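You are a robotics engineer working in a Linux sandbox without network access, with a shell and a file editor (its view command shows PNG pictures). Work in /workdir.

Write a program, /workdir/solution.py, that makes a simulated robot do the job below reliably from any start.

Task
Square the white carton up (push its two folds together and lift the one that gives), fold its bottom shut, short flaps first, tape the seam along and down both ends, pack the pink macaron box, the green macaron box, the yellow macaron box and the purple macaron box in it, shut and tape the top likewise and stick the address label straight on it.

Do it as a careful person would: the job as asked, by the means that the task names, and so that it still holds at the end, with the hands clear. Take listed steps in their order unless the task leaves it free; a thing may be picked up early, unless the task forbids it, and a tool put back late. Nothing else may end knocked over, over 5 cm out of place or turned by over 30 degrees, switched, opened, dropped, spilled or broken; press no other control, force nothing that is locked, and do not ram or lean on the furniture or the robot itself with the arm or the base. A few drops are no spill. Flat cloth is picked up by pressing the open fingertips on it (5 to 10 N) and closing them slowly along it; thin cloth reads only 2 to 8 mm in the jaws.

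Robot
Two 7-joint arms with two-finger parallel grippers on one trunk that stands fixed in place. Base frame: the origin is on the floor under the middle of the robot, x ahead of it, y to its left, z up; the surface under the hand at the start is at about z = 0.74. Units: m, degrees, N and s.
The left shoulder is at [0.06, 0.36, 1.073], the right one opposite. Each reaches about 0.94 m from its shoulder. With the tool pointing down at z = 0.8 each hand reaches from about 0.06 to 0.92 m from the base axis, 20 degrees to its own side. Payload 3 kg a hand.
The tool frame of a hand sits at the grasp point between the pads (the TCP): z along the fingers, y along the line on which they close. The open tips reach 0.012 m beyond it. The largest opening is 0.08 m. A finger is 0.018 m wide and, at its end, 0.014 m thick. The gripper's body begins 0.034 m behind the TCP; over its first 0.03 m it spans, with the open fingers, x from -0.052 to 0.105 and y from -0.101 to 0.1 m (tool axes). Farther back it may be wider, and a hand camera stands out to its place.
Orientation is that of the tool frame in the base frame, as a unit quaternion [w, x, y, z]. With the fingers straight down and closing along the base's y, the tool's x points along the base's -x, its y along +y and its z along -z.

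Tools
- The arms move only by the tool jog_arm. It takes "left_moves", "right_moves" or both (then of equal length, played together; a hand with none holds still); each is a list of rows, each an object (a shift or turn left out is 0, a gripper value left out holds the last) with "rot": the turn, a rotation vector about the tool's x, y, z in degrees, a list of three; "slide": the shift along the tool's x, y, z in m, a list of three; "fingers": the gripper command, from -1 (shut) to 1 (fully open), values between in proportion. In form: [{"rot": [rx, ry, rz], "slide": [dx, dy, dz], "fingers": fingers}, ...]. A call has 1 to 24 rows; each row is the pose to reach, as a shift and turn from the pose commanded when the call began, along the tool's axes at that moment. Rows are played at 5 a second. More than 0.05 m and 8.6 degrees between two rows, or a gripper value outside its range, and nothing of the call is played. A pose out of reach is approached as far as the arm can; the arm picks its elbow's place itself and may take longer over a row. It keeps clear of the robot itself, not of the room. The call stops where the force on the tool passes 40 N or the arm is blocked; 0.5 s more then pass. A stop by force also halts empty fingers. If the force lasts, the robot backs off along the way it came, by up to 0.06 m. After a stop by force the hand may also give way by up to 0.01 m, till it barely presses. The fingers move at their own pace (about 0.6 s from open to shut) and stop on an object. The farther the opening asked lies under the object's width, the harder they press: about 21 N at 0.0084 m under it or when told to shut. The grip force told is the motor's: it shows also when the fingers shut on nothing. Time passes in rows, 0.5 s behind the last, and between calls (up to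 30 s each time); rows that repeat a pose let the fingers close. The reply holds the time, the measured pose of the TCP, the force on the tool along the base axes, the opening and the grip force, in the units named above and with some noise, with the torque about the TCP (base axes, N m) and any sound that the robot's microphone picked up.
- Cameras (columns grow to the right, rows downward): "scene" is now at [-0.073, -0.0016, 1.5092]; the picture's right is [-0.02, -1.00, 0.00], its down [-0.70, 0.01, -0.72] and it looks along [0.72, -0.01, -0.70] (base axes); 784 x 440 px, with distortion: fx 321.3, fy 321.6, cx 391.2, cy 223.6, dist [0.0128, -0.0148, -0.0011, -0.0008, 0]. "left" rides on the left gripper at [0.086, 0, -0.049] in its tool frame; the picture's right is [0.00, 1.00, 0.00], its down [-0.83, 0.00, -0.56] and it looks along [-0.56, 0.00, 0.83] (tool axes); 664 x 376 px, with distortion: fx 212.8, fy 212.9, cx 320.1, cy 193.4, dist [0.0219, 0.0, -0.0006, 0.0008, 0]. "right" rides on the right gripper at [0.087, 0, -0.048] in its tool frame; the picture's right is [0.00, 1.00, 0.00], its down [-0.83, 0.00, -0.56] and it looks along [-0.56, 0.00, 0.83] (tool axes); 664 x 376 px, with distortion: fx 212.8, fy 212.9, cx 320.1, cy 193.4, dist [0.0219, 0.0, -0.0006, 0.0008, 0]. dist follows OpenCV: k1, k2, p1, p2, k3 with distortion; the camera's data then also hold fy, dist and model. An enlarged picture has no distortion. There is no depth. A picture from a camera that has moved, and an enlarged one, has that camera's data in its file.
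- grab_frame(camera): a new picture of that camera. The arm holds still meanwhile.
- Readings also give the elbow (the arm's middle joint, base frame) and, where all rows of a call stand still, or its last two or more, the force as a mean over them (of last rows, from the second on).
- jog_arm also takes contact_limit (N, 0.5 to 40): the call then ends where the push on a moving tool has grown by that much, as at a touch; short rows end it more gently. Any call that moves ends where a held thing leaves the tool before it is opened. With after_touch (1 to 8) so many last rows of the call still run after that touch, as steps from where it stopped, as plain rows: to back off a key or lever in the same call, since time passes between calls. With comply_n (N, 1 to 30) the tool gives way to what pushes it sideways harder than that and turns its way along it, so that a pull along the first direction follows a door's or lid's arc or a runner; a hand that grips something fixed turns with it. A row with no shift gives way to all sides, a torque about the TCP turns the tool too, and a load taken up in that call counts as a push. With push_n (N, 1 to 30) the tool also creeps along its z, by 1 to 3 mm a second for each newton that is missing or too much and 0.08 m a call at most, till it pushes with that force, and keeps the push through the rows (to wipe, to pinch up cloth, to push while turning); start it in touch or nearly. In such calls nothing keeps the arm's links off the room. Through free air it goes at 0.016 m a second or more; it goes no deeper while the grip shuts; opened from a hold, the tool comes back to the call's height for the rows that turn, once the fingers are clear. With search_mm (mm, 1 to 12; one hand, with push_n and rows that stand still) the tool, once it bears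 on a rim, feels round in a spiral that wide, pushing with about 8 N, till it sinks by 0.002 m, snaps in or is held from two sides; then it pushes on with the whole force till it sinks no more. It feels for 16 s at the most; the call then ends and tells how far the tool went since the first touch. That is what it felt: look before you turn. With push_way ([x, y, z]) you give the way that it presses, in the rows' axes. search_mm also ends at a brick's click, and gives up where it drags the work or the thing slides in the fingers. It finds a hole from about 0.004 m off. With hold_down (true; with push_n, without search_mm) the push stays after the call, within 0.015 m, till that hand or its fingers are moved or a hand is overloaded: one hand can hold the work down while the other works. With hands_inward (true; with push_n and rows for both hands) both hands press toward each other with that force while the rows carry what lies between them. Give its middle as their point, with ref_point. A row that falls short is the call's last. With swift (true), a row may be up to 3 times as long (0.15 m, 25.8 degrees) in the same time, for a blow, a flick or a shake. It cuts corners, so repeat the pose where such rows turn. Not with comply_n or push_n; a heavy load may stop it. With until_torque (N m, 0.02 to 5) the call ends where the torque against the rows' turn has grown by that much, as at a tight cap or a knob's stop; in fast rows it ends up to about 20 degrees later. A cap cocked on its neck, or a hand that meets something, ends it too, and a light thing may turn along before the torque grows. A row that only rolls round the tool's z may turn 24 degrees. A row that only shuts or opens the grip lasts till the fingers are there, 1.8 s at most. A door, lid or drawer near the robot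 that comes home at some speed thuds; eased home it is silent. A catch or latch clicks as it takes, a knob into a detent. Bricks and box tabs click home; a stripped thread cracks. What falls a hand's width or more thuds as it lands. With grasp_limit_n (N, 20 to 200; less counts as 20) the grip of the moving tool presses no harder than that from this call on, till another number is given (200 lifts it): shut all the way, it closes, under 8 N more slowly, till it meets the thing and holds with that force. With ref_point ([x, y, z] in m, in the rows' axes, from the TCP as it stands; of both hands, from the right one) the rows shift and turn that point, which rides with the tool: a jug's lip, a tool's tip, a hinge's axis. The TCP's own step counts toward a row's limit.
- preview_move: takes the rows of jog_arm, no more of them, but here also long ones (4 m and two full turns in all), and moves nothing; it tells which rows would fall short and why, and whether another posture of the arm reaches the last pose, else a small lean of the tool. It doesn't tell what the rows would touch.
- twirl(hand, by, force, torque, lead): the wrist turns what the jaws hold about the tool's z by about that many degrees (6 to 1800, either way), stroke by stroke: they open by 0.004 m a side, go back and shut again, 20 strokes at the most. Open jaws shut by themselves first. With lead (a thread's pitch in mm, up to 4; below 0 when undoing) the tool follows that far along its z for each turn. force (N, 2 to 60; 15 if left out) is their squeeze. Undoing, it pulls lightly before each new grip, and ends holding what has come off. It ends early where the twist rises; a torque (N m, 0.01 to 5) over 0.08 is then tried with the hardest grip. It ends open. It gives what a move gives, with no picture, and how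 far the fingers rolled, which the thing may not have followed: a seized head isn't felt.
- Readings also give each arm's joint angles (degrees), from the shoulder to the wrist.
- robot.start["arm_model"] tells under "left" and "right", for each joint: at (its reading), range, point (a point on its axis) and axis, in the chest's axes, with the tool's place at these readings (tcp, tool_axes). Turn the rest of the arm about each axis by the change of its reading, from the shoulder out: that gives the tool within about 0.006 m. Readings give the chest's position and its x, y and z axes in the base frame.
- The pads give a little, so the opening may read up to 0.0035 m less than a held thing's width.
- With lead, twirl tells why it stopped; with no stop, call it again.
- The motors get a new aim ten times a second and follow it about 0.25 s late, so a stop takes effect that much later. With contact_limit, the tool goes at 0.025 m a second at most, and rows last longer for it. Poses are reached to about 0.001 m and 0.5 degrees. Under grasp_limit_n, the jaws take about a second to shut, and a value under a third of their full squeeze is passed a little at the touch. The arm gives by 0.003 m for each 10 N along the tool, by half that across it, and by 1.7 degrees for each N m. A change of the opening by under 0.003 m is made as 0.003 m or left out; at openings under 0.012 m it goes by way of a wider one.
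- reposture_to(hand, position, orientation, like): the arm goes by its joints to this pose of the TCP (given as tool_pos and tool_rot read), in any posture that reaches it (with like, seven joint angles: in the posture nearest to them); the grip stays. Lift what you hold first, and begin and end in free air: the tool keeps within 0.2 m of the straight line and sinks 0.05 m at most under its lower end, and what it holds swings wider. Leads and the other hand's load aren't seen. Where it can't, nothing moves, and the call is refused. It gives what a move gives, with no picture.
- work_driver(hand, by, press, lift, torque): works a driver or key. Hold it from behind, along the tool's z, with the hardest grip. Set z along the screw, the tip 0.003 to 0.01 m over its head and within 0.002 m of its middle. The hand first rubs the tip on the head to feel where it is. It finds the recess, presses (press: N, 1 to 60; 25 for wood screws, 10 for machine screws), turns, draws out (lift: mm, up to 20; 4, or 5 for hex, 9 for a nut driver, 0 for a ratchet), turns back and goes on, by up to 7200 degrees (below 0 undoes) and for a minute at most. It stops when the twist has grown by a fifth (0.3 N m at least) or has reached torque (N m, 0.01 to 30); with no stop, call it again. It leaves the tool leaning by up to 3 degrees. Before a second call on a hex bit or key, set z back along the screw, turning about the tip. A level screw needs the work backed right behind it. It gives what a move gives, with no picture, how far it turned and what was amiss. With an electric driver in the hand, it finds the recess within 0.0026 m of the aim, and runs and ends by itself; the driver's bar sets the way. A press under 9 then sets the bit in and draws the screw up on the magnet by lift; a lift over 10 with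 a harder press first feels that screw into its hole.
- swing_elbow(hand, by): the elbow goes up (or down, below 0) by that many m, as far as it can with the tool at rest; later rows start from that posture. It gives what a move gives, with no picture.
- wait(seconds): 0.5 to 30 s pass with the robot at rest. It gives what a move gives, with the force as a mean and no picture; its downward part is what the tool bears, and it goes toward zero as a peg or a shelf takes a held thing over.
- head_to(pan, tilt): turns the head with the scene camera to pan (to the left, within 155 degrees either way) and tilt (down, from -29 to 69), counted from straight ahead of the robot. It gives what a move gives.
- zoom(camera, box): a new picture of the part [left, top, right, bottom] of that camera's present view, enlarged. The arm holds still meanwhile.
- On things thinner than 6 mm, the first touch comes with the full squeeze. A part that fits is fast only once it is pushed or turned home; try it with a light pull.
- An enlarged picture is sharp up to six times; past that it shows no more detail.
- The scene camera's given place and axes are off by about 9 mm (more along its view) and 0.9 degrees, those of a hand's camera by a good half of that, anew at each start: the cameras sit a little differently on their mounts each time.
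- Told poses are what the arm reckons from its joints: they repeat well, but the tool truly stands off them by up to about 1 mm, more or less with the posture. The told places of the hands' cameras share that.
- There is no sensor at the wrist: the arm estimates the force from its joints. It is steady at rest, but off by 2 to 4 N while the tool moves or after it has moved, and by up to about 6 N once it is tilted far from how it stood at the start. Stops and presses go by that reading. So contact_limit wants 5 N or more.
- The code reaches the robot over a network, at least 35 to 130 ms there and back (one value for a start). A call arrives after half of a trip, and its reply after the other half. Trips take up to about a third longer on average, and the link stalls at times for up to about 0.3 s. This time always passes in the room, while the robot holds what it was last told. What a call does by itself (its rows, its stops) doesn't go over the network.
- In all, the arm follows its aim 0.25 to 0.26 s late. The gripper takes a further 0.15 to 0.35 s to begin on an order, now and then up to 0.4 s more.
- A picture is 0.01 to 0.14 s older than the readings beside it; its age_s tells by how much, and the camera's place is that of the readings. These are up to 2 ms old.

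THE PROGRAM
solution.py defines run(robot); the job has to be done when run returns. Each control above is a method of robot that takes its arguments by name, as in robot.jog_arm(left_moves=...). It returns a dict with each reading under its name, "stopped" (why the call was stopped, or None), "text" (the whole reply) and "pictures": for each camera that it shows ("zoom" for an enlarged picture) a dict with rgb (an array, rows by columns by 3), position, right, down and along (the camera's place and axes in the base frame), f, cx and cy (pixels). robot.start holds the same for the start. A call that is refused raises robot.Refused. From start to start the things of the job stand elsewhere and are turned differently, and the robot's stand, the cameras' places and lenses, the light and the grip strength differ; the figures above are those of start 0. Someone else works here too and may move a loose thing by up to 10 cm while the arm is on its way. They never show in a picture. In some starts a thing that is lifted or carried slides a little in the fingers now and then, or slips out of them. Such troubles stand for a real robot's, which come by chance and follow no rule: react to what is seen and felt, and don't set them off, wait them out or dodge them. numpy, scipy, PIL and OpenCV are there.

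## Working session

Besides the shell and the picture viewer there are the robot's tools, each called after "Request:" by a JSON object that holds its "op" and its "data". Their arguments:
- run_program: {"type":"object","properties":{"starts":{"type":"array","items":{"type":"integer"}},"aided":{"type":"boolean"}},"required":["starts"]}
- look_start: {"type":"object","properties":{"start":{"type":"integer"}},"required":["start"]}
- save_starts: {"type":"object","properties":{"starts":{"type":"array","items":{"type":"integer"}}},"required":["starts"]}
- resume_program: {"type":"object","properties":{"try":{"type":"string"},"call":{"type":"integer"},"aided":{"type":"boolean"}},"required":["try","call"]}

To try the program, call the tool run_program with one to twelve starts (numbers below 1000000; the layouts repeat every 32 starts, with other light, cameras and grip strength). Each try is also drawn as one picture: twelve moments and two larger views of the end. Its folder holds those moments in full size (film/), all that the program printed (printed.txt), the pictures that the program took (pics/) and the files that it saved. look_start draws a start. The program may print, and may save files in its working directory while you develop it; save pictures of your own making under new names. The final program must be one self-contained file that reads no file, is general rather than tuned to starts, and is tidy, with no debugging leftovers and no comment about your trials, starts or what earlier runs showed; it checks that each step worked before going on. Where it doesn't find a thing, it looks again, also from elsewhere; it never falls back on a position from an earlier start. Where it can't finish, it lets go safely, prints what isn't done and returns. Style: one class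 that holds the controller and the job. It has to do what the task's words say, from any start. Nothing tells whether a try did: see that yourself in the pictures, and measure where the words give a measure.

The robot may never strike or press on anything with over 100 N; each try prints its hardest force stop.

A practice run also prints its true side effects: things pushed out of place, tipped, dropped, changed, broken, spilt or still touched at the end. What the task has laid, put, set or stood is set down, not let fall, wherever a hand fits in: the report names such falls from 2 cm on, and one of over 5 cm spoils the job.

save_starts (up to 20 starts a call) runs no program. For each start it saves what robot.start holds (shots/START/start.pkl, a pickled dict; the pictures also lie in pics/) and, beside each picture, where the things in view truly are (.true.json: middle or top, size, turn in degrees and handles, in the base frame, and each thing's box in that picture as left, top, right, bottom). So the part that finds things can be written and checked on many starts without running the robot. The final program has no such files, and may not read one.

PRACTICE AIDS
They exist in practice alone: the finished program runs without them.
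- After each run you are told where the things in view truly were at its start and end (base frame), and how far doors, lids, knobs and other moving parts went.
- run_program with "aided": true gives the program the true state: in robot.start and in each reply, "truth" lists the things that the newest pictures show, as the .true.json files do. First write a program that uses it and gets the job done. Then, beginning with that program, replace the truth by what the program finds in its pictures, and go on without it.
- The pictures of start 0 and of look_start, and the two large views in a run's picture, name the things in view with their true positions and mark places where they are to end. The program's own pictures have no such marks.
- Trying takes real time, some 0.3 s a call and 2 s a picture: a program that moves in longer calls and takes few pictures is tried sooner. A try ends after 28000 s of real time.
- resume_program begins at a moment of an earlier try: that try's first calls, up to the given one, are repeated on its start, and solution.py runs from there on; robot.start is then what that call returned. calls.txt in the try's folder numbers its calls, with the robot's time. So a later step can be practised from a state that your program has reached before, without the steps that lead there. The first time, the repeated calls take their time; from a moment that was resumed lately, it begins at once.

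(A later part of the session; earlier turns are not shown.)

```bash
cd /workdir/dev; cat head.py geo.py ctl.py
```

```text
"""Squares a flat carton up, tapes its bottom, packs four macaron boxes, tapes its top and labels it."""
import re
from itertools import product

import cv2
import numpy as np
from scipy.optimize import least_squares
from scipy.spatial.transform import Rotation

LEFT, RIGHT = HANDS = 'left', 'right'
SIDE = {LEFT: 1, RIGHT: -1}
CAMERAS = 'scene', LEFT, RIGHT
X, Y, Z = np.eye(3)

TABLE = 0.74
TIP, FINGER = 0.012, 0.009  # a fingertip's reach beyond the TCP, and half of its width
HAND_CORNERS = np.array([(x, side * y, z) for side in (-1, 1) for x, y, depths in (
    (-0.02, 0.101, (-0.034, -0.107)), (0.02, 0.101, (-0.034, -0.107)), (0.108, 0.013, (-0.047, -0.08)), (-0.052, 0.017, (-0.044, -0.081)))
    for z in depths])
PARK_JOINTS = [16, -14, -9, 125, 8, 67, -86]
TAPING_JOINTS = [-2, 16, 3, 114, 110, 88, 59]  # from here the right arm follows the whole seam within its joints' ranges

# The carton: panels from crease to crease, and where the flaps hinge when it stands.
LENGTH, WIDTH, HEIGHT, CARD, FLAP, SLOT = 0.23, 0.16, 0.111, 0.0035, 0.0818, 0.002
END_HINGE, SIDE_HINGE = (LENGTH + CARD) / 2, (WIDTH + CARD) / 2
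FLAT_HALF = np.array([HEIGHT / 2 + FLAP, (LENGTH + WIDTH) / 2])
RIM_BOTTOM_UP, RIM_UPRIGHT = TABLE + 0.1915, TABLE + 0.1128
WORK_YAW = -12  # the seam runs askew, so that the right wrist can follow it from end to end

BOX = np.array([0.138, 0.047, 0.045])
BOXES = 'pink', 'green', 'yellow', 'purple'
REACHING_GRIP = 0.007, (0, -7, 7, -15, 15, -22, 22, -28, 28)  # the depth, and the rolls to choose from, for a far box

# The tape gun's own axes: to its nose, to its blade's side, and along the axle of its roll.
HANDLE, HANDLE_MIDDLE = np.array([0.13, 0.0203, 0.028]), np.array([-0.088, -0.0165, 0.0])
GUN_ROLLER, ROLLER_RADIUS = np.array([0.1415, -0.0505, 0.0]), 0.0127
GUN_LEVEL = TABLE + 0.029
GUN_TOE = np.array([0.154, -0.063, TABLE - GUN_LEVEL])  # the corner of its nose that is the last to leave the table
TAIL = 0.05  # how far the tape runs down an end wall: just short of half-way

LABEL_LENGTH, LABEL_WIDTH, LABEL_LEVEL = 0.114, 0.076, TABLE + 0.075
STRIPE = 0.015, 0.066  # the red band that is printed across the label

# The hand's camera shows a held thing's slide along the fingers, and its swing between the pads, to within so much.
SURE_WITHIN = np.array([0, 0, 0.004, 0, 2.4, 0])

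# Hues as the log of red and of blue over green, in white light.
ROOM_LIGHT = 0.045, -0.105
HUES = dict(white=(0, 0), wood=(0.19, -0.28), pink=(0.4, 0.1), green=(-0.12, -0.38), yellow=(0.14, -0.72),
            purple=(0.2, 0.36), red=(0.8, -0.08), tape=(0.42, -0.82))


def vec(*parts):
    return np.array(parts, float)


def unit(v):
    return v / np.linalg.norm(v)


def sin(degrees):
    return np.sin(np.radians(degrees))


def cos(degrees):
    return np.cos(np.radians(degrees))


def heading(degrees):
    return vec(cos(degrees), sin(degrees), 0)


def azimuth(v):
    return np.degrees(np.arctan2(v[1], v[0]))


def wrap(degrees, period=360):
    return (degrees + period / 2) % period - period / 2


def turn(axis, degrees):
    return Rotation.from_rotvec(unit(axis) * np.radians(degrees)).as_matrix()


def turn_between(first, second):
    """The rotation vector, in degrees and in the first frame's axes, that leads to the second frame."""
    return np.degrees(Rotation.from_matrix(first.T @ second).as_rotvec())


def tool_axes(fingers, camera):
    """Tool axes with the fingers pointing one way and the hand's camera towards another."""
    z = unit(fingers)
    y = unit(np.cross(z, camera))
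    return np.column_stack([np.cross(y, z), y, z])


def leaning(outward, degrees):
    """Tool axes that point down, with the wrist leaning outward and the camera on that side."""
    return tool_axes(-Z * cos(degrees) - outward * sin(degrees), outward)


def rectangle_gap(points, centre, yaw, half):
    """How far the nearest of the points lies outside a rectangle on the table; negative inside."""
    local = np.abs((points - centre) @ turn(Z, yaw))[:, :2] - half
    return (np.linalg.norm(np.maximum(local, 0), axis=1) + np.minimum(local.max(axis=1), 0)).min()


def outline(centre, yaw, half):
    """Points all round a rectangle on the table."""
    steps = np.linspace(-1, 1, 15)
    ring = [(u, v, 0) for s in steps for u, v in ((s, -1), (s, 1), (-1, s), (1, s))]
    return centre + (np.array(ring) * [*half, 0]) @ turn(Z, yaw).T


# A solid is a list of blocks (centre, axes, half sizes). A state begins with x, y and yaw.

def set_down(state, blocks):
    """The solid made of blocks (centre, yaw, size) that are given in a thing's own level frame."""
    frame = turn(Z, state[2])
    return [(vec(*state[:2], TABLE) + frame @ centre, turn(Z, state[2] + yaw), vec(*size) / 2) for centre, yaw, size in blocks]


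def flat_solid(state):
    """The upper face of the flat carton: a short and a long panel, each with its two flaps."""
    blocks = []
    for middle, length, height in ((LENGTH / 2, WIDTH, HEIGHT - 2 * CARD), (-WIDTH / 2, LENGTH, HEIGHT)):
        blocks.append(((0, middle, 0.0126), 0, (height, length + CARD, 0)))
        blocks += [((side * (height + FLAP) / 2, middle, 0.0126), 0, (FLAP, length - 2 * SLOT, 0)) for side in (-1, 1)]
    solid = set_down(state, blocks)
    slope, crease = turn(heading(state[2]), -2), solid[0][0] - solid[0][1][:, 1] * WIDTH / 2
    return [(crease + slope @ (centre - crease), slope @ axes, half) for centre, axes, half in solid[:3]] + solid[3:]


def carton_solid(state, rim):
    """The standing carton. Its state goes on with its skew and the angles of its two short and two long flaps."""
    along, across, solid = heading(state[2]), heading(state[2] + 90 + state[3]), []
    walls = [(across, along * side * END_HINGE, WIDTH, rim - CARD) for side in (-1, 1)]
    walls += [(along, across * side * SIDE_HINGE, LENGTH, rim) for side in (-1, 1)]
    for (run, offset, length, level), angle in zip(walls, state[4:]):
        foot, outward = vec(*state[:2], 0) + offset, unit(offset - run * (offset @ run))
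        to_edge = Z * cos(angle) - outward * sin(angle)
        solid.append((foot + Z * (TABLE + level) / 2, np.column_stack([run, outward, Z]), vec(length + CARD, CARD, level - TABLE) / 2))
        solid.append((foot + Z * level + to_edge * FLAP / 2, np.column_stack([run, np.cross(to_edge, run), to_edge]),
                      vec(length - 2 * SLOT, CARD, FLAP) / 2))
    return solid


def box_solid(state):
    """A box. If it lies on something, its state goes on with its height over the table, its pitch and its roll."""
    lift, pitch, roll = state[3:] if len(state) > 3 else (0, 0, 0)
    return [(vec(*state[:2], TABLE + BOX[2] / 2 + lift), turn(Z, state[2]) @ turn(Y, pitch) @ turn(X, roll), BOX / 2)]


def gun_solid(state):
    """The red parts of the tape gun: its handle, and the hub of its roll."""
    hub = [((0.034, 0.0105, 0.054), yaw, (0.0724, 0.0194, 0)) for yaw in range(0, 180, 30)]
    return set_down(state, [(HANDLE_MIDDLE + Z * (GUN_LEVEL - TABLE), 0, HANDLE), *hub])


def label_solid(state):
    return set_down(state, [((0, 0, LABEL_LEVEL - TABLE), 0, (LABEL_LENGTH + 0.0025, LABEL_WIDTH + 0.0015, 0))])


# For each loose thing: its solid, its colour, the yaws it may have, and how wide a gap the print on it leaves in that colour.
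LOOKS = {'flat': (flat_solid, 'white', range(-40, 41, 8), 0), 'gun': (gun_solid, 'red', range(-60, 61, 8), 0),
         'label': (label_solid, 'paper', range(-50, 51, 10), 0.02),
         **{name: (box_solid, name, range(-90, 90, 10), 0.06) for name in BOXES}}


def grid(x_reach, y_reach, step):
    return np.array([(x, y, 0) for x in np.arange(-x_reach, x_reach + 1e-6, step) for y in np.arange(-y_reach, y_reach + 1e-6, step)])


def displaced(pose, change):
    """A pose (position, axes) after a shift and a turn, in degrees, about the origin."""
    rotation = Rotation.from_rotvec(np.radians(change[3:])).as_matrix()
    return rotation @ pose[0] + change[:3], rotation @ pose[1]


def first_hits(solid, eye, points):
    """How far beyond each point the ray from the eye first meets the solid."""
    centres, axes, halves = map(np.array, zip(*solid))
    ranges = np.linalg.norm(points - eye, axis=1)
    rays = np.einsum('pi,bij->pbj', (points - eye) / ranges[:, None], axes) + 1e-12
    middle, margin = np.einsum('bi,bij->bj', centres - eye, axes) / rays, (halves + 1e-5) / np.abs(rays)
    entering, leaving = (middle - margin).max(axis=2), (middle + margin).min(axis=2)
    return np.where(entering < leaving, entering, np.inf).min(axis=1) - ranges


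def on_blocks(solid, owners, spots):
    centres, axes, halves = (np.array(column)[owners] for column in zip(*solid))
    return centres + np.einsum('pij,pj->pi', axes, spots * halves)


def contour(solid, eye, spacing):
    """Samples of the solid's outline as seen from the eye: their block, spot on it, direction and outward direction."""
    samples = []
    for owner, (_, axes, half) in enumerate(solid):
        for axis in range(3):
            count = int(2 * half[axis] / spacing + 0.4)
            corners = [(u, v) for u in (1, -1)[:1 + (half[axis - 2] > 0)] for v in (1, -1)[:1 + (half[axis - 1] > 0)]]
            samples += [(owner, np.roll([(2 * index + 1) / count - 1, *corner], axis), axes[:, axis])
                        for index in range(count) for corner in corners]
    owners, spots, runs = map(np.array, zip(*samples))
    points = on_blocks(solid, owners, spots)
    outward = np.cross(runs, points - eye)
    outward /= np.linalg.norm(outward, axis=1, keepdims=True) + 1e-12
    outward *= np.sign(np.sum(outward * (points - on_blocks(solid, owners, 0 * spots)), axis=1, keepdims=True))
    inner, outer, farther = (first_hits(solid, eye, points + outward * step) for step in (-0.0003, 0.0003, 0.005))
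    seen = (np.abs(inner) < 0.004) & (outer > 0.03) & (farther > 0.03)
    return owners[seen], spots[seen], runs[seen], outward[seen]


def tones(rgb):
    """Each pixel's hue, as the log of red and of blue over green, and its brightness; both balanced on the wood."""
    smooth = cv2.GaussianBlur(rgb.astype(np.float32), (0, 0), 0.6) + 6
    hue, brightness = np.log(smooth[..., ::2] / smooth[..., 1:2]) - np.float32(ROOM_LIGHT), smooth.mean(axis=2)
    wood = np.linalg.norm(hue - HUES['wood'], axis=2) < 0.12
    if wood.mean() < 0.03:
        return np.dstack([hue, brightness / np.median(brightness)])
    return np.dstack([hue - np.median(hue[wood], axis=0) + np.float32(HUES['wood']), brightness / np.median(brightness[wood])])


def likeness(tone, colour):
    """How surely pixels are of one colour rather than of the others, from 0 to 1. Paper is a bright white."""
    if colour == 'paper':
        return likeness(tone, 'white') * np.clip((tone[..., 2] - 0.8) / 0.4, 0, 1)
    closeness = {name: np.exp(-np.linalg.norm(tone[..., :2] - np.float32(hue), axis=-1) / 0.04) for name, hue in HUES.items()}
    return closeness[colour] / sum(closeness.values())


def sample(image, pixels):
    """The image's values at an array of pixels; NaN outside."""
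    flat = pixels.reshape(-1, 2).astype(np.float32)
    rows = np.resize(flat, (len(flat) // 1024 + 1, 1024, 2))
    values = cv2.remap(image, rows, None, cv2.INTER_LINEAR, borderValue=(np.nan,) * 3)
    return values.reshape(-1, *image.shape[2:])[:len(flat)].reshape(pixels.shape[:-1] + image.shape[2:])


class Packer:
    """The controller of both arms and the packing job."""

    def __init__(self, robot):
        self.robot = robot
        self.readings = robot.start
        self.aim = {hand: self.measured(hand) for hand in HANDS}
        self.sounds = []
        self.things = {}  # name: (centre, yaw) as last seen
        self.table_edge, self.table_back, self.table_side = None, None, -1.0  # x, x and y; a wall stands at the side
        self.centre, self.yaw, self.rim = None, None, RIM_BOTTOM_UP  # the standing carton
        self.unpacked = list(BOXES)
        self.fallen = {}  # for boxes that slipped out of the fingers: (height, tilt) of how they lie
        self.carton_views = []
        self.held = None  # the gun or a box, while a hand holds it
        self.gun_home = None  # (centre, axes) from where the gun was taken
        self.lane = 0.0  # how far to the left of the seam the tape gun is steered
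        self.set_up_cameras()

    # ------------------------------------------------------------------ controller

    def call(self, control, **arguments):
        reply = getattr(self.robot, control)(**arguments)
        if 'left_tool_pos' in reply:
            self.readings = reply
        self.sounds += re.findall(r'heard:(.*)', reply['text'])
        return reply

    def heard(self, sound):
        return any(sound in line for line in self.sounds)

    def measured(self, hand):
        w, x, y, z = self.readings[hand + '_tool_rot']
        return vec(*self.readings[hand + '_tool_pos']), Rotation.from_quat([x, y, z, w]).as_matrix()

    def opening(self, hand):
        return self.readings[hand + '_opening']

    def force(self, hand):
        return vec(*self.readings[hand + '_contact_force'])

    @staticmethod
    def require(condition, trouble):
        if not condition:
            raise RuntimeError(trouble)

    def interpolate(self, ways, speed, spin, gently):
        """Rows of (position, axes, opening) that take the hands through their waypoints in step."""
        rows = {hand: [] for hand in ways}
        last = {hand: self.aim[hand] for hand in ways}
        for index in range(max(map(len, ways.values()))):
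            legs, count = {}, 1
            for hand, way in ways.items():
                position, axes, opening = (*way[min(index, len(way) - 1)], None)[:3]
                shift, twist = position - last[hand][0], turn_between(last[hand][1], axes)
                legs[hand] = (*last[hand], shift, np.radians(twist), opening)
                last[hand] = position, axes
                seconds = max(np.linalg.norm(shift) / speed, np.linalg.norm(twist) / spin) * (np.pi / 2 if gently else 1)
                count = max(count, int(np.ceil(5 * seconds - 1e-6)))
            parts = np.arange(1, count + 1) / count
            if gently:
                parts = (1 - np.cos(np.pi * parts)) / 2
            for hand, (position, axes, shift, twist, opening) in legs.items():
                rows[hand] += [(position + shift * part, axes @ Rotation.from_rotvec(twist * part).as_matrix(), opening)
                               for part in parts]
        return rows

    def jog_row(self, hand, position, axes, opening):
        origin, base = self.aim[hand]
        row = {'slide': (base.T @ (position - origin)).tolist(), 'rot': turn_between(base, axes).tolist()}
        if opening is not None:
            row['fingers'] = float(np.clip(opening / 0.04 - 1, -1, 1))
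        return row

    def note_arrival(self, hand, position, axes):
        """Keeps the aim true where the arm stayed behind it by more than it gives; tells whether it came near enough."""
        reached = self.measured(hand)
        lag = np.linalg.norm(reached[0] - position)
        self.aim[hand] = reached if lag > 0.006 + 0.0005 * np.linalg.norm(self.force(hand)) else (position, axes)
        return lag < 0.03 and np.linalg.norm(turn_between(reached[1], axes)) < 8

    def move(self, left=(), right=(), speed=0.22, spin=41, hold=0.0, gently=False, may_stop=False, **options):
        """Moves through waypoints (position, axes[, opening]); tells whether the last one was reached."""
        ways = {hand: way for hand, way in zip(HANDS, (left, right)) if len(way)}
        rows = {hand: way + way[-1:] * round(5 * hold) for hand, way in self.interpolate(ways, speed, spin, gently).items()}
        for first in range(0, max(map(len, rows.values())), 24):
            part = {hand: way[first:first + 24] for hand, way in rows.items()}
            moves = {hand + '_moves': [self.jog_row(hand, *row) for row in way] for hand, way in part.items()}
            trouble = self.call('jog_arm', **moves, **options)['stopped']
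            for hand, way in part.items():
                if not self.note_arrival(hand, *way[-1][:2]):
                    trouble = trouble or f'the {hand} hand fell short of its goal'
            if trouble:
                self.aim = {hand: self.measured(hand) for hand in HANDS}
                if 'left the tool' in trouble:
                    self.held = None
                self.require(may_stop, trouble)
                return False
        return True

    def move_one(self, hand, *way, **options):
        return self.move(**{hand: way}, **options)

    def move_both(self, pairs, **options):
        return self.move([pair[0] for pair in pairs], [pair[1] for pair in pairs], **options)

    def shifted(self, hand, shift, opening=None):
        position, axes = self.aim[hand]
        return position + shift, axes, opening

    def set_fingers(self, hand, opening, **options):
        return self.move_one(hand, self.shifted(hand, 0, opening), **options)

    @staticmethod
    def park_pose(hand):
        return vec(0.54, 0.28 * SIDE[hand], TABLE + 0.39), leaning(Y * SIDE[hand], 10), 0.08

    def park(self, *hands):
        """Takes hands up and aside, where they hide nothing, look at the table's middle and sit well."""
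        hands = hands or HANDS
        ways = {}
        for hand in hands:
            position, axes = self.aim[hand]
            ways[hand] = [self.hovering(hand, self.shifted(hand, 0), max(0, self.rim + 0.13 - position[2]))]
            if np.linalg.norm(turn_between(axes, self.park_pose(hand)[1])) < 115:
                ways[hand].append(self.park_pose(hand))
        self.move(**ways, may_stop=True)
        for hand in hands:
            cramped = np.abs(vec(*self.readings[hand + '_joint angles']) - PARK_JOINTS).max() > 12
            if cramped or np.linalg.norm(self.aim[hand][0] - self.park_pose(hand)[0]) > 0.005:
                self.take_posture(hand, self.park_pose(hand), PARK_JOINTS)

    def take_posture(self, hand, pose, joints):
        x, y, z, w = Rotation.from_matrix(pose[1]).as_quat().tolist()
        self.call('reposture_to', hand=hand, position=pose[0].tolist(), orientation=[w, x, y, z], like=joints)
        self.aim[hand] = self.measured(hand)
```

```bash
cd /workdir/dev; cat see.py find.py
```

```text
    # ------------------------------------------------------------------ cameras

    def set_up_cameras(self):
        """Notes how each camera is said to sit: on its hand's tool frame, or in the base frame."""
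        self.mounts, self.corrections = {}, {camera: np.zeros(6) for camera in CAMERAS}
        for camera in CAMERAS:
            self.note_mount(camera, self.robot.start['pictures'][camera])

    def note_mount(self, camera, view):
        origin, base = self.carrier(camera)
        axes = np.column_stack([view['right'], view['down'], view['along']])
        self.mounts[camera] = dict(place=base.T @ (view['position'] - origin), axes=base.T @ axes, f=view['f'],
                                   middle=vec(view['cx'], view['cy']), size=vec(*view['rgb'].shape[1::-1]))

    def carrier(self, camera):
        return self.measured(camera) if camera in HANDS else (np.zeros(3), np.eye(3))

    def picture(self, camera, points=None):
        """An undistorted picture, enlarged on the given points."""
        mount, (origin, base) = self.mounts[camera], self.carrier(camera)
        low, high = np.zeros(2), mount['size']
        if points is not None:
            local = ((points - origin) @ base - mount['place']) @ mount['axes']
            pixels = mount['f'] * local[:, :2] / np.maximum(local[:, 2:], 0.01) + mount['middle']
            low = np.clip(pixels.min(axis=0), 0, mount['size'] - 60)
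            high = np.clip(pixels.max(axis=0), low + 60, mount['size'])
        view = self.call('zoom', camera=camera, box=[int(edge) for edge in (*low, *high)])['pictures']['zoom']
        return dict(view, camera=camera, tones=tones(view['rgb']))

    def eye(self, view):
        """Where the camera truly was, and its axes."""
        correction, axes = self.corrections[view['camera']], np.column_stack([view['right'], view['down'], view['along']])
        return view['position'] + axes @ correction[:3], axes @ Rotation.from_rotvec(np.radians(correction[3:])).as_matrix()

    def project(self, view, points):
        position, axes = self.eye(view)
        local = (points - position) @ axes
        return view['f'] * local[..., :2] / np.maximum(local[..., 2:], 0.005) + (view['cx'], view['cy'])

    def colour_at(self, view, colour, points):
        return np.nan_to_num(likeness(sample(view['tones'], self.project(view, points)), colour))

    def search(self, model, colour, state, views, shifts, yaws, step, fill=0.0):
        """The state, among shifts and yaws, whose outline best parts a colour from its surroundings."""
        maps = []
        for view in views:
            pixel = np.linalg.norm(model(state)[0][0] - view['position']) / view['f']
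            size = 2 * int(min(fill / pixel, 120) / 2) + 1
            filled = cv2.morphologyEx(likeness(view['tones'], colour), cv2.MORPH_CLOSE, np.ones((size, size), np.uint8))
            maps.append(cv2.GaussianBlur(filled, (0, 0), 0.3 * step / pixel))
        best = -np.inf, state
        for yaw in yaws:
            turned = vec(*state[:2], yaw, *state[3:])
            solid, contrasts = model(turned), []
            for view, colour_map in zip(views, maps):
                owners, spots, _, outward = contour(solid, self.eye(view)[0], 0.015)
                points = on_blocks(solid, owners, spots) + shifts[:, None]
                inside, outside = (sample(colour_map, self.project(view, points + outward * side * 0.7 * step)) for side in (-1, 1))
                contrasts.append(np.nan_to_num(inside - outside))
            scores = np.hstack(contrasts).mean(axis=1)
            if scores.max() > best[0]:
                turned[:2] += shifts[scores.argmax(), :2]
                best = scores.max(), turned
        return best[1]

    def match_edges(self, solid, colour, view, reach):
        """For each outline sample in view, the strongest edge within reach that has the colour on its inner side."""
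        position = self.eye(view)[0]
        owners, spots, runs, outward = contour(solid, position, 0.006)
        points = on_blocks(solid, owners, spots)
        pixels = self.project(view, points)
        tangents = self.project(view, points + runs * 0.001) - pixels
        tangents /= np.linalg.norm(tangents, axis=1, keepdims=True)
        normals = tangents[:, ::-1] * (1, -1)
        scale = np.sum((self.project(view, points + outward * 0.001) - pixels) * normals, axis=1) / 0.001
        normals, scale = normals * np.sign(scale)[:, None], np.abs(scale)
        shown = np.isfinite(sample(view['tones'], pixels)[:, 0])
        if not shown.any():
            return None
        owners, spots, pixels, tangents, normals, scale = (part[shown] for part in (owners, spots, pixels, tangents, normals, scale))
        width = np.maximum(reach * scale, 2)[:, None]
        steps = np.arange(-int(width.max()) - 4, int(width.max()) + 4.1, 0.5)
        lines = pixels[:, None] + normals[:, None] * steps[:, None]
        profiles = np.mean([sample(view['tones'], lines + tangents[:, None] * aside) for aside in (-3, -1.5, 0, 1.5, 3)], axis=0)
        alike, inner, outer = likeness(profiles, colour), profiles[:, 3:-7], profiles[:, 7:-3]
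        change = np.hypot(np.linalg.norm((outer - inner)[..., :2], axis=2), (outer - inner)[..., 2] / (outer + inner)[..., 2])
        strength, steps = np.nan_to_num(change * alike[:, :-10] * (1 - 0.5 * alike[:, 10:])), steps[5:-5]
        peaks = np.zeros_like(strength)
        peaks[:, 1:-1] = strength[:, 1:-1] * (change[:, 1:-1] >= np.maximum(change[:, :-2], change[:, 2:]))
        best = (np.minimum(peaks, 0.3) * np.exp(-(steps / width) ** 2) * (np.abs(steps) <= width)).argmax(axis=1)
        weights = np.clip(peaks[np.arange(len(best)), best] / 0.1 - 0.15, 0, 1) * (best > 0)
        return dict(view=view, owners=owners, spots=spots, normals=normals / scale[:, None], weights=weights,
                    found=pixels + normals * steps[best, None])

    def misfits(self, solid, match):
        """How far, in metres, the outline lies from the edges that were matched to it."""
        pixels = self.project(match['view'], on_blocks(solid, match['owners'], match['spots']))
        return np.sum((pixels - match['found']) * match['normals'], axis=1)

    def fit(self, model, colour, guess, spread, views, reaches=(0.012, 0.006, 0.003, 0.002)):
        """Refines a state on the pictures' edges; also tells what share of the outline they bear out."""
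        state, share = vec(*guess), 0.0
        for reach in reaches:
            matches = [match for view in views if (match := self.match_edges(model(state), colour, view, reach))]
            if not matches:
                return state, 0.0

            def residuals(deviations):
                solid = model(guess + deviations * spread)
                misfit = np.concatenate([self.misfits(solid, match) for match in matches]) / (0.25 * reach)
                return np.concatenate([weights * np.sign(misfit) * np.sqrt(np.log1p(misfit ** 2)), deviations])

            weights = np.concatenate([match['weights'] for match in matches])
            state = guess + spread * least_squares(residuals, (state - guess) / spread, method='lm', ftol=1e-4, xtol=1e-4).x
            solid = model(state)
            share = np.mean(weights * (np.abs(np.concatenate([self.misfits(solid, match) for match in matches])) < 0.0015))
        return state, share

    def locate(self, look, views, guess, reach, spread=()):
        """The state of a thing within reach of a guess, and the share of its outline that the pictures bear out."""
        model, colour, yaws, fill = look
        state = self.search(model, colour, guess, views, grid(*reach, 0.01), yaws, 0.012, fill)
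        state = self.search(model, colour, state, views, grid(0.02, 0.02, 0.004), state[2] + np.arange(-9, 10, 3), 0.005, fill)
        return self.fit(model, colour, state, vec(0.02, 0.02, 10, *spread), views, (0.01, 0.006, 0.003, 0.002))

    def views_of(self, centre, reach, cameras, top=TABLE + 0.08):
        ring = outline(centre * [1, 1, 0], 0, reach)
        return [self.picture(camera, np.vstack([ring + Z * TABLE, ring + Z * top])) for camera in cameras]

    # ------------------------------------------------------------------ finding things

    @staticmethod
    def lookout(hand, x, y, height, bearing):
        return vec(x, y, TABLE + height), leaning(heading(bearing * SIDE[hand]), 0), 0.08

    def note_thing(self, name, state):
        self.things[name] = vec(*state[:2], 0), state[2]
        if name in self.fallen:
            centre, axes, _ = box_solid(state)[0]
            self.fallen[name] = centre[2] - TABLE - BOX[2] / 2, axes @ turn(Z, -state[2])

    def look_for(self, name, views, guess, reach):
        """A loose thing's state, and the share of it that shows. A box that has fallen may lie askew on something."""
        flat, share = self.locate(LOOKS[name], views, guess, reach)
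        if name not in self.fallen or share > 0.85:
            return flat, share
        to_eye = views[-1]['position'] - vec(*flat[:2], TABLE + BOX[2] / 2)
        guesses = [vec(*(flat[:2] + to_eye[:2] / to_eye[2] * lift), flat[2], lift, pitch, 0) for lift, pitch in ((0.025, -20), (0.025, 20), (0.045, 0))]
        askew = max((self.fit(box_solid, name, guess, vec(0.02, 0.02, 10, 0.015, 12, 10), views, (0.02, 0.012, 0.006, 0.003, 0.002))
                     for guess in guesses), key=lambda find: find[1])
        return askew if askew[1] > share + 0.1 and askew[0][3] > 0.004 else (flat, share)

    def scan_table(self, names):
        """Searches the whole table for things: from the head and with the parked hands, from several places if need be."""
        hands = [hand for hand in HANDS if np.linalg.norm(self.aim[hand][0] - self.park_pose(hand)[0]) < 0.02]
        finds = {name: [] for name in names}
        for x, y, bearing, least in ((0.55, 0.38, 160, 0.55), (0.68, 0.3, 100, 0.45), (0.62, 0.4, 60, 0.28)):
            views = {hand: self.views_of(vec(0.68, 0.33 * SIDE[hand], 0), (0.27, 0.38), ['scene']) for hand in HANDS}
            if hands:
                self.move(**{hand: [self.lookout(hand, x, y * SIDE[hand], 0.38, bearing)] for hand in hands})
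                for hand in hands:
                    views[hand].append(self.picture(hand))
                self.park(*hands)
            for name in list(finds):
                finds[name] += [self.look_for(name, views[hand], vec(0.68, lane * SIDE[hand], 0), (0.25, 0.17))
                                for hand in HANDS for lane in (0.16, 0.48)]
                state, share = max(finds[name], key=lambda find: find[1])
                if share > least:
                    self.note_thing(name, state)
                    del finds[name]
            if not finds:
                return
        self.require(False, 'these things are not to be seen: ' + ', '.join(finds))

    def sight(self, name, cameras, least):
        """Looks for a thing round its last place, and notes where it is if enough of it shows."""
        centre = self.things[name][0]
        views = self.views_of(centre, (0.22, 0.3) if name == 'flat' else (0.2, 0.2), cameras)
        state, share = self.look_for(name, views, centre, (0.12, 0.12))
        if share > least:
            self.note_thing(name, state)
        return share > least

    def find_thing(self, name, least=0.6):
        if not self.sight(name, ['scene'], least):
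            self.scan_table([name])

    def has_moved(self, name, hands, cameras=None):
        """Looks at a thing once more just before the hands go down to it."""
        centre, yaw = self.things[name]
        if not self.sight(name, cameras or hands, 0.38):
            self.park(*hands)
            self.scan_table([name])
            return True
        return np.linalg.norm(self.things[name][0] - centre) > 0.015 or abs(wrap(self.things[name][1] - yaw, 180)) > 8

    def calibrate(self):
        """Learns how the three cameras truly sit, from views of the flat carton; tells whether these agree."""
        def model(state):
            self.corrections = dict(zip(CAMERAS, state[3:].reshape(3, 6)))
            return flat_solid(state)

        self.corrections, self.things['flat'] = dict.fromkeys(CAMERAS, np.zeros(6)), (vec(0.65, 0, 0), 0)
        self.find_thing('flat', 0.4)
        centre, yaw = self.things['flat']
        views = self.views_of(centre, (0.2, 0.25), CAMERAS)
        for ahead, aside, height, bearing in ((0.055, 0.2, 0.33, 40), (-0.13, 0.15, 0.33, 160), (-0.03, 0.13, 0.15, 110)):
            self.move(**{hand: [self.lookout(hand, centre[0] + ahead, centre[1] + aside * SIDE[hand], height, bearing)] for hand in HANDS})
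            views += self.views_of(centre, (0.2, 0.25), HANDS)
        self.park()
        spread = np.concatenate([(0.05, 0.05, 10), np.repeat([0.007, 0.7, 0.004, 0.4, 0.004, 0.4], 3)])
        state, share = self.fit(model, 'white', vec(*centre[:2], yaw, *np.zeros(18)), spread, views, (0.025, 0.015, 0.008, 0.004, 0.002, 0.002))
        self.note_thing('flat', state)
        return share > 0.6 and not self.has_moved('flat', HANDS, ['scene'])

    def measure_table(self):
        """Notes where the table's top begins, and where it ends on the right."""
        view, = self.views_of(vec(0.65, -0.3, 0), (0.35, 0.55), ['scene'])
        depths, sides = np.arange(0.28, 0.7, 0.004), np.arange(-0.85, -0.4, 0.004)
        points = np.array([[(x, y, TABLE) for y in np.arange(-0.45, 0.2, 0.01)] for x in depths])
        brightness = np.nan_to_num(sample(view['tones'], self.project(view, points))[..., 2], nan=9)
        lights_up = np.quantile(brightness[4:] - brightness[:-4], 0.4, axis=1) > 0.15
        self.require(lights_up.any(), 'the table is not to be seen')
        self.table_edge = depths[4:][lights_up].min() + 0.004
        points = np.array([[(self.table_edge + x, y, TABLE) for x in np.arange(0.04, 0.5, 0.01)] for y in sides])
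        wooden = self.colour_at(view, 'wood', points).mean(axis=1) > 0.35
        self.require(wooden.any(), 'the end of the table is not to be seen')
        self.table_side = sides[wooden].min()

    def measure_depth(self):
        """Notes how far back the middle of the table is bare."""
        view, = self.views_of(vec(0.8, 0, 0), (0.2, 0.2), ['scene'])
        depths = np.arange(0.7, 1, 0.004)
        points = np.array([[(x, y, TABLE) for y in np.arange(-0.12, 0.16, 0.01)] for x in depths])
        self.table_back = depths[self.colour_at(view, 'wood', points).mean(axis=1) > 0.75].max(initial=self.table_edge + 0.4)

    def survey(self):
        self.park()
        self.call('head_to', pan=0, tilt=47)
        self.note_mount('scene', self.call('grab_frame', camera='scene')['pictures']['scene'])
        self.require(any(self.calibrate() for _ in range(3)), 'the cameras do not agree on the flat carton')
        self.measure_table()
        self.measure_depth()
        self.scan_table(['gun', 'label', *BOXES])

    def find_carton(self, short, long):
        """Finds the standing carton; tells whether it is there with its short and long flaps at about these angles."""
        flaps = vec(short, short, long, long)
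        look = lambda state: carton_solid(state, self.rim), 'white', self.yaw + np.arange(-24, 25, 8), 0
        self.carton_views = self.views_of(self.centre, (0.22, 0.22), CAMERAS, self.rim + FLAP)
        finds = [self.locate(look, self.carton_views, vec(*self.centre[:2], self.yaw, 0, *flaps), (reach, reach), (3, 10, 10, 10, 10))
                 for reach in (0.02, 0.12)]
        state, share = max(finds, key=lambda find: find[1])
        if share < 0.38:
            return False
        self.centre, self.yaw = vec(*state[:2], 0), state[2]
        return np.abs(state[4:] - flaps).max() < 22

    def colour_share(self, views, colour, points):
        return np.max([self.colour_at(view, colour, np.array(points)) for view in views], axis=0).mean()

    def seam_is_taped(self):
        top = [self.on_carton(along, across, self.rim + CARD / 2) for along in np.linspace(-0.1, 0.1, 21) for across in (-0.01, 0.01)]
        end = [self.on_carton(-END_HINGE - CARD / 2, across, self.rim - down) for down in (0.012, 0.02, 0.028) for across in (-0.01, 0.01)]
        return all(self.colour_share(self.carton_views, 'tape', points) > 0.7 for points in (top, end))

    def box_is_inside(self, name):
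        lids = [self.on_carton(along, across, TABLE + 2 * CARD + BOX[2]) for along, across, _ in grid(LENGTH / 2, WIDTH / 2, 0.003)]
        return self.colour_share(self.carton_views, name, lids) > 0.025

    def find_stripe(self, views, place, slope):
        """The yaw, against the carton's, of a label near a place, judged by its red stripe; None if it does not show."""
        def stripe(state):
            return [(vec(state[0], state[1], state[3]), turn(Z, state[2]) @ turn(Y, state[4]), vec(*STRIPE, 0) / 2)]

        look = stripe, 'red', self.yaw + np.arange(-40, 41, 8), 0.008
        state, share = self.locate(look, views, vec(*place[:2], 0, place[2], slope), (0.06, 0.06), (0.004, 5))
        return state[2] - self.yaw if share > 0.25 else None

    # ------------------------------------------------------------------ holding things

    def take_hold(self, hand, grasp, colour, middle, size, squeeze):
        """Shuts the fingers on a coloured block of a thing, with the hand at a grasp (point, axes) in the thing's own frame."""
        self.set_fingers(hand, 0, grasp_limit_n=squeeze)
        if abs(self.opening(hand) - size[1]) > 0.011:
            return False
        (position, axes), (point, tool) = self.aim[hand], grasp
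        level = turn(Z, azimuth(axes @ tool.T @ X))
        self.held = dict(hand=hand, pose=(-tool.T @ point, tool.T), home=(position - level @ point, level),
                         colour=colour, middle=middle, size=size)
        state, share = self.seen_in_fingers()
        self.held['misjudged'] = np.clip(state, -SURE_WITHIN, SURE_WITHIN) * (share > 0.4)
        return True

    def seen_in_fingers(self):
        """The held thing's shift and turn in the tool frame, as the hand's camera shows them, and the share of it that shows."""
        held = self.held
        (position, axes), views = self.measured(held['hand']), [self.picture(held['hand'])]

        def block(state):
            centre, own_axes = displaced(held['pose'], state)
            return [(position + axes @ (centre + own_axes @ held['middle']), axes @ own_axes, held['size'] / 2)]

        return max((self.fit(block, held['colour'], vec(0, 0, 0, 0, pitch, 0), vec(1e-5, 0.002, 0.01, 1, 10, 1), views,
                             (0.012, 0.008, 0.005, 0.003, 0.002, 0.001)) for pitch in (0, -16, 16)), key=lambda find: find[1])

    def still_holds(self):
        if self.held and self.opening(self.held['hand']) < self.held['size'][1] / 2:
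            self.held = None
        return self.held is not None

    def allow_for_slip(self):
        """Follows the held thing if it has slid or swung between the pads; tells whether it still sits nearly as it did."""
        self.require(self.still_holds(), 'a held thing slipped out of the fingers')
        state, share = self.seen_in_fingers()
        slip = (state - self.held['misjudged']) * (SURE_WITHIN > 0)
        if share > 0.4 and (np.abs(slip) > 0.7 * SURE_WITHIN).any():
            self.held['pose'] = displaced(self.held['pose'], slip)
        return share > 0.4 and (np.abs(slip) <= 2.5 * SURE_WITHIN).all()

    def unless_dropped(self, work, *arguments):
        """Does work with a thing in the hand; tells whether it stayed there till it was let go."""
        try:
            work(*arguments)
        except RuntimeError:
            if self.still_holds():
                raise
            return False
        return True

    def holding(self, centre, own_axes):
        """The hand's pose that puts the held thing at a pose."""
        offset, axes_in_tool = self.held['pose']
        axes = own_axes @ axes_in_tool.T
        return centre - axes @ offset, axes, None

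    def release(self, opening, back):
        hand = self.held['hand']
        self.set_fingers(hand, opening, hold=0.4)
        self.held = None
        self.move_one(hand, self.shifted(hand, -back * self.aim[hand][1][:, 2]), speed=0.06)

    def put_down(self, centre, own_axes, lift):
        """Carries the held thing over a place on the table, and lowers it till it stands."""
        hand = self.held['hand']
        self.move_one(hand, *(self.hovering(hand, self.holding(centre, own_axes), height) for height in (lift, 0.09)),
                      speed=0.14, spin=35, gently=True)
        self.allow_for_slip()
        self.move_one(hand, self.holding(centre + Z * 0.035, own_axes), speed=0.05)
        standing = self.holding(centre - Z * 0.002, own_axes)
        for _ in range(3):
            self.move_one(hand, standing, contact_limit=8, may_stop=True)
            self.require(self.still_holds(), 'a held thing slipped out of the fingers')
            if self.aim[hand][0][2] < standing[0][2] + 0.008:
                break
        self.release(self.held['size'][1] + 0.03, 0.05)
```

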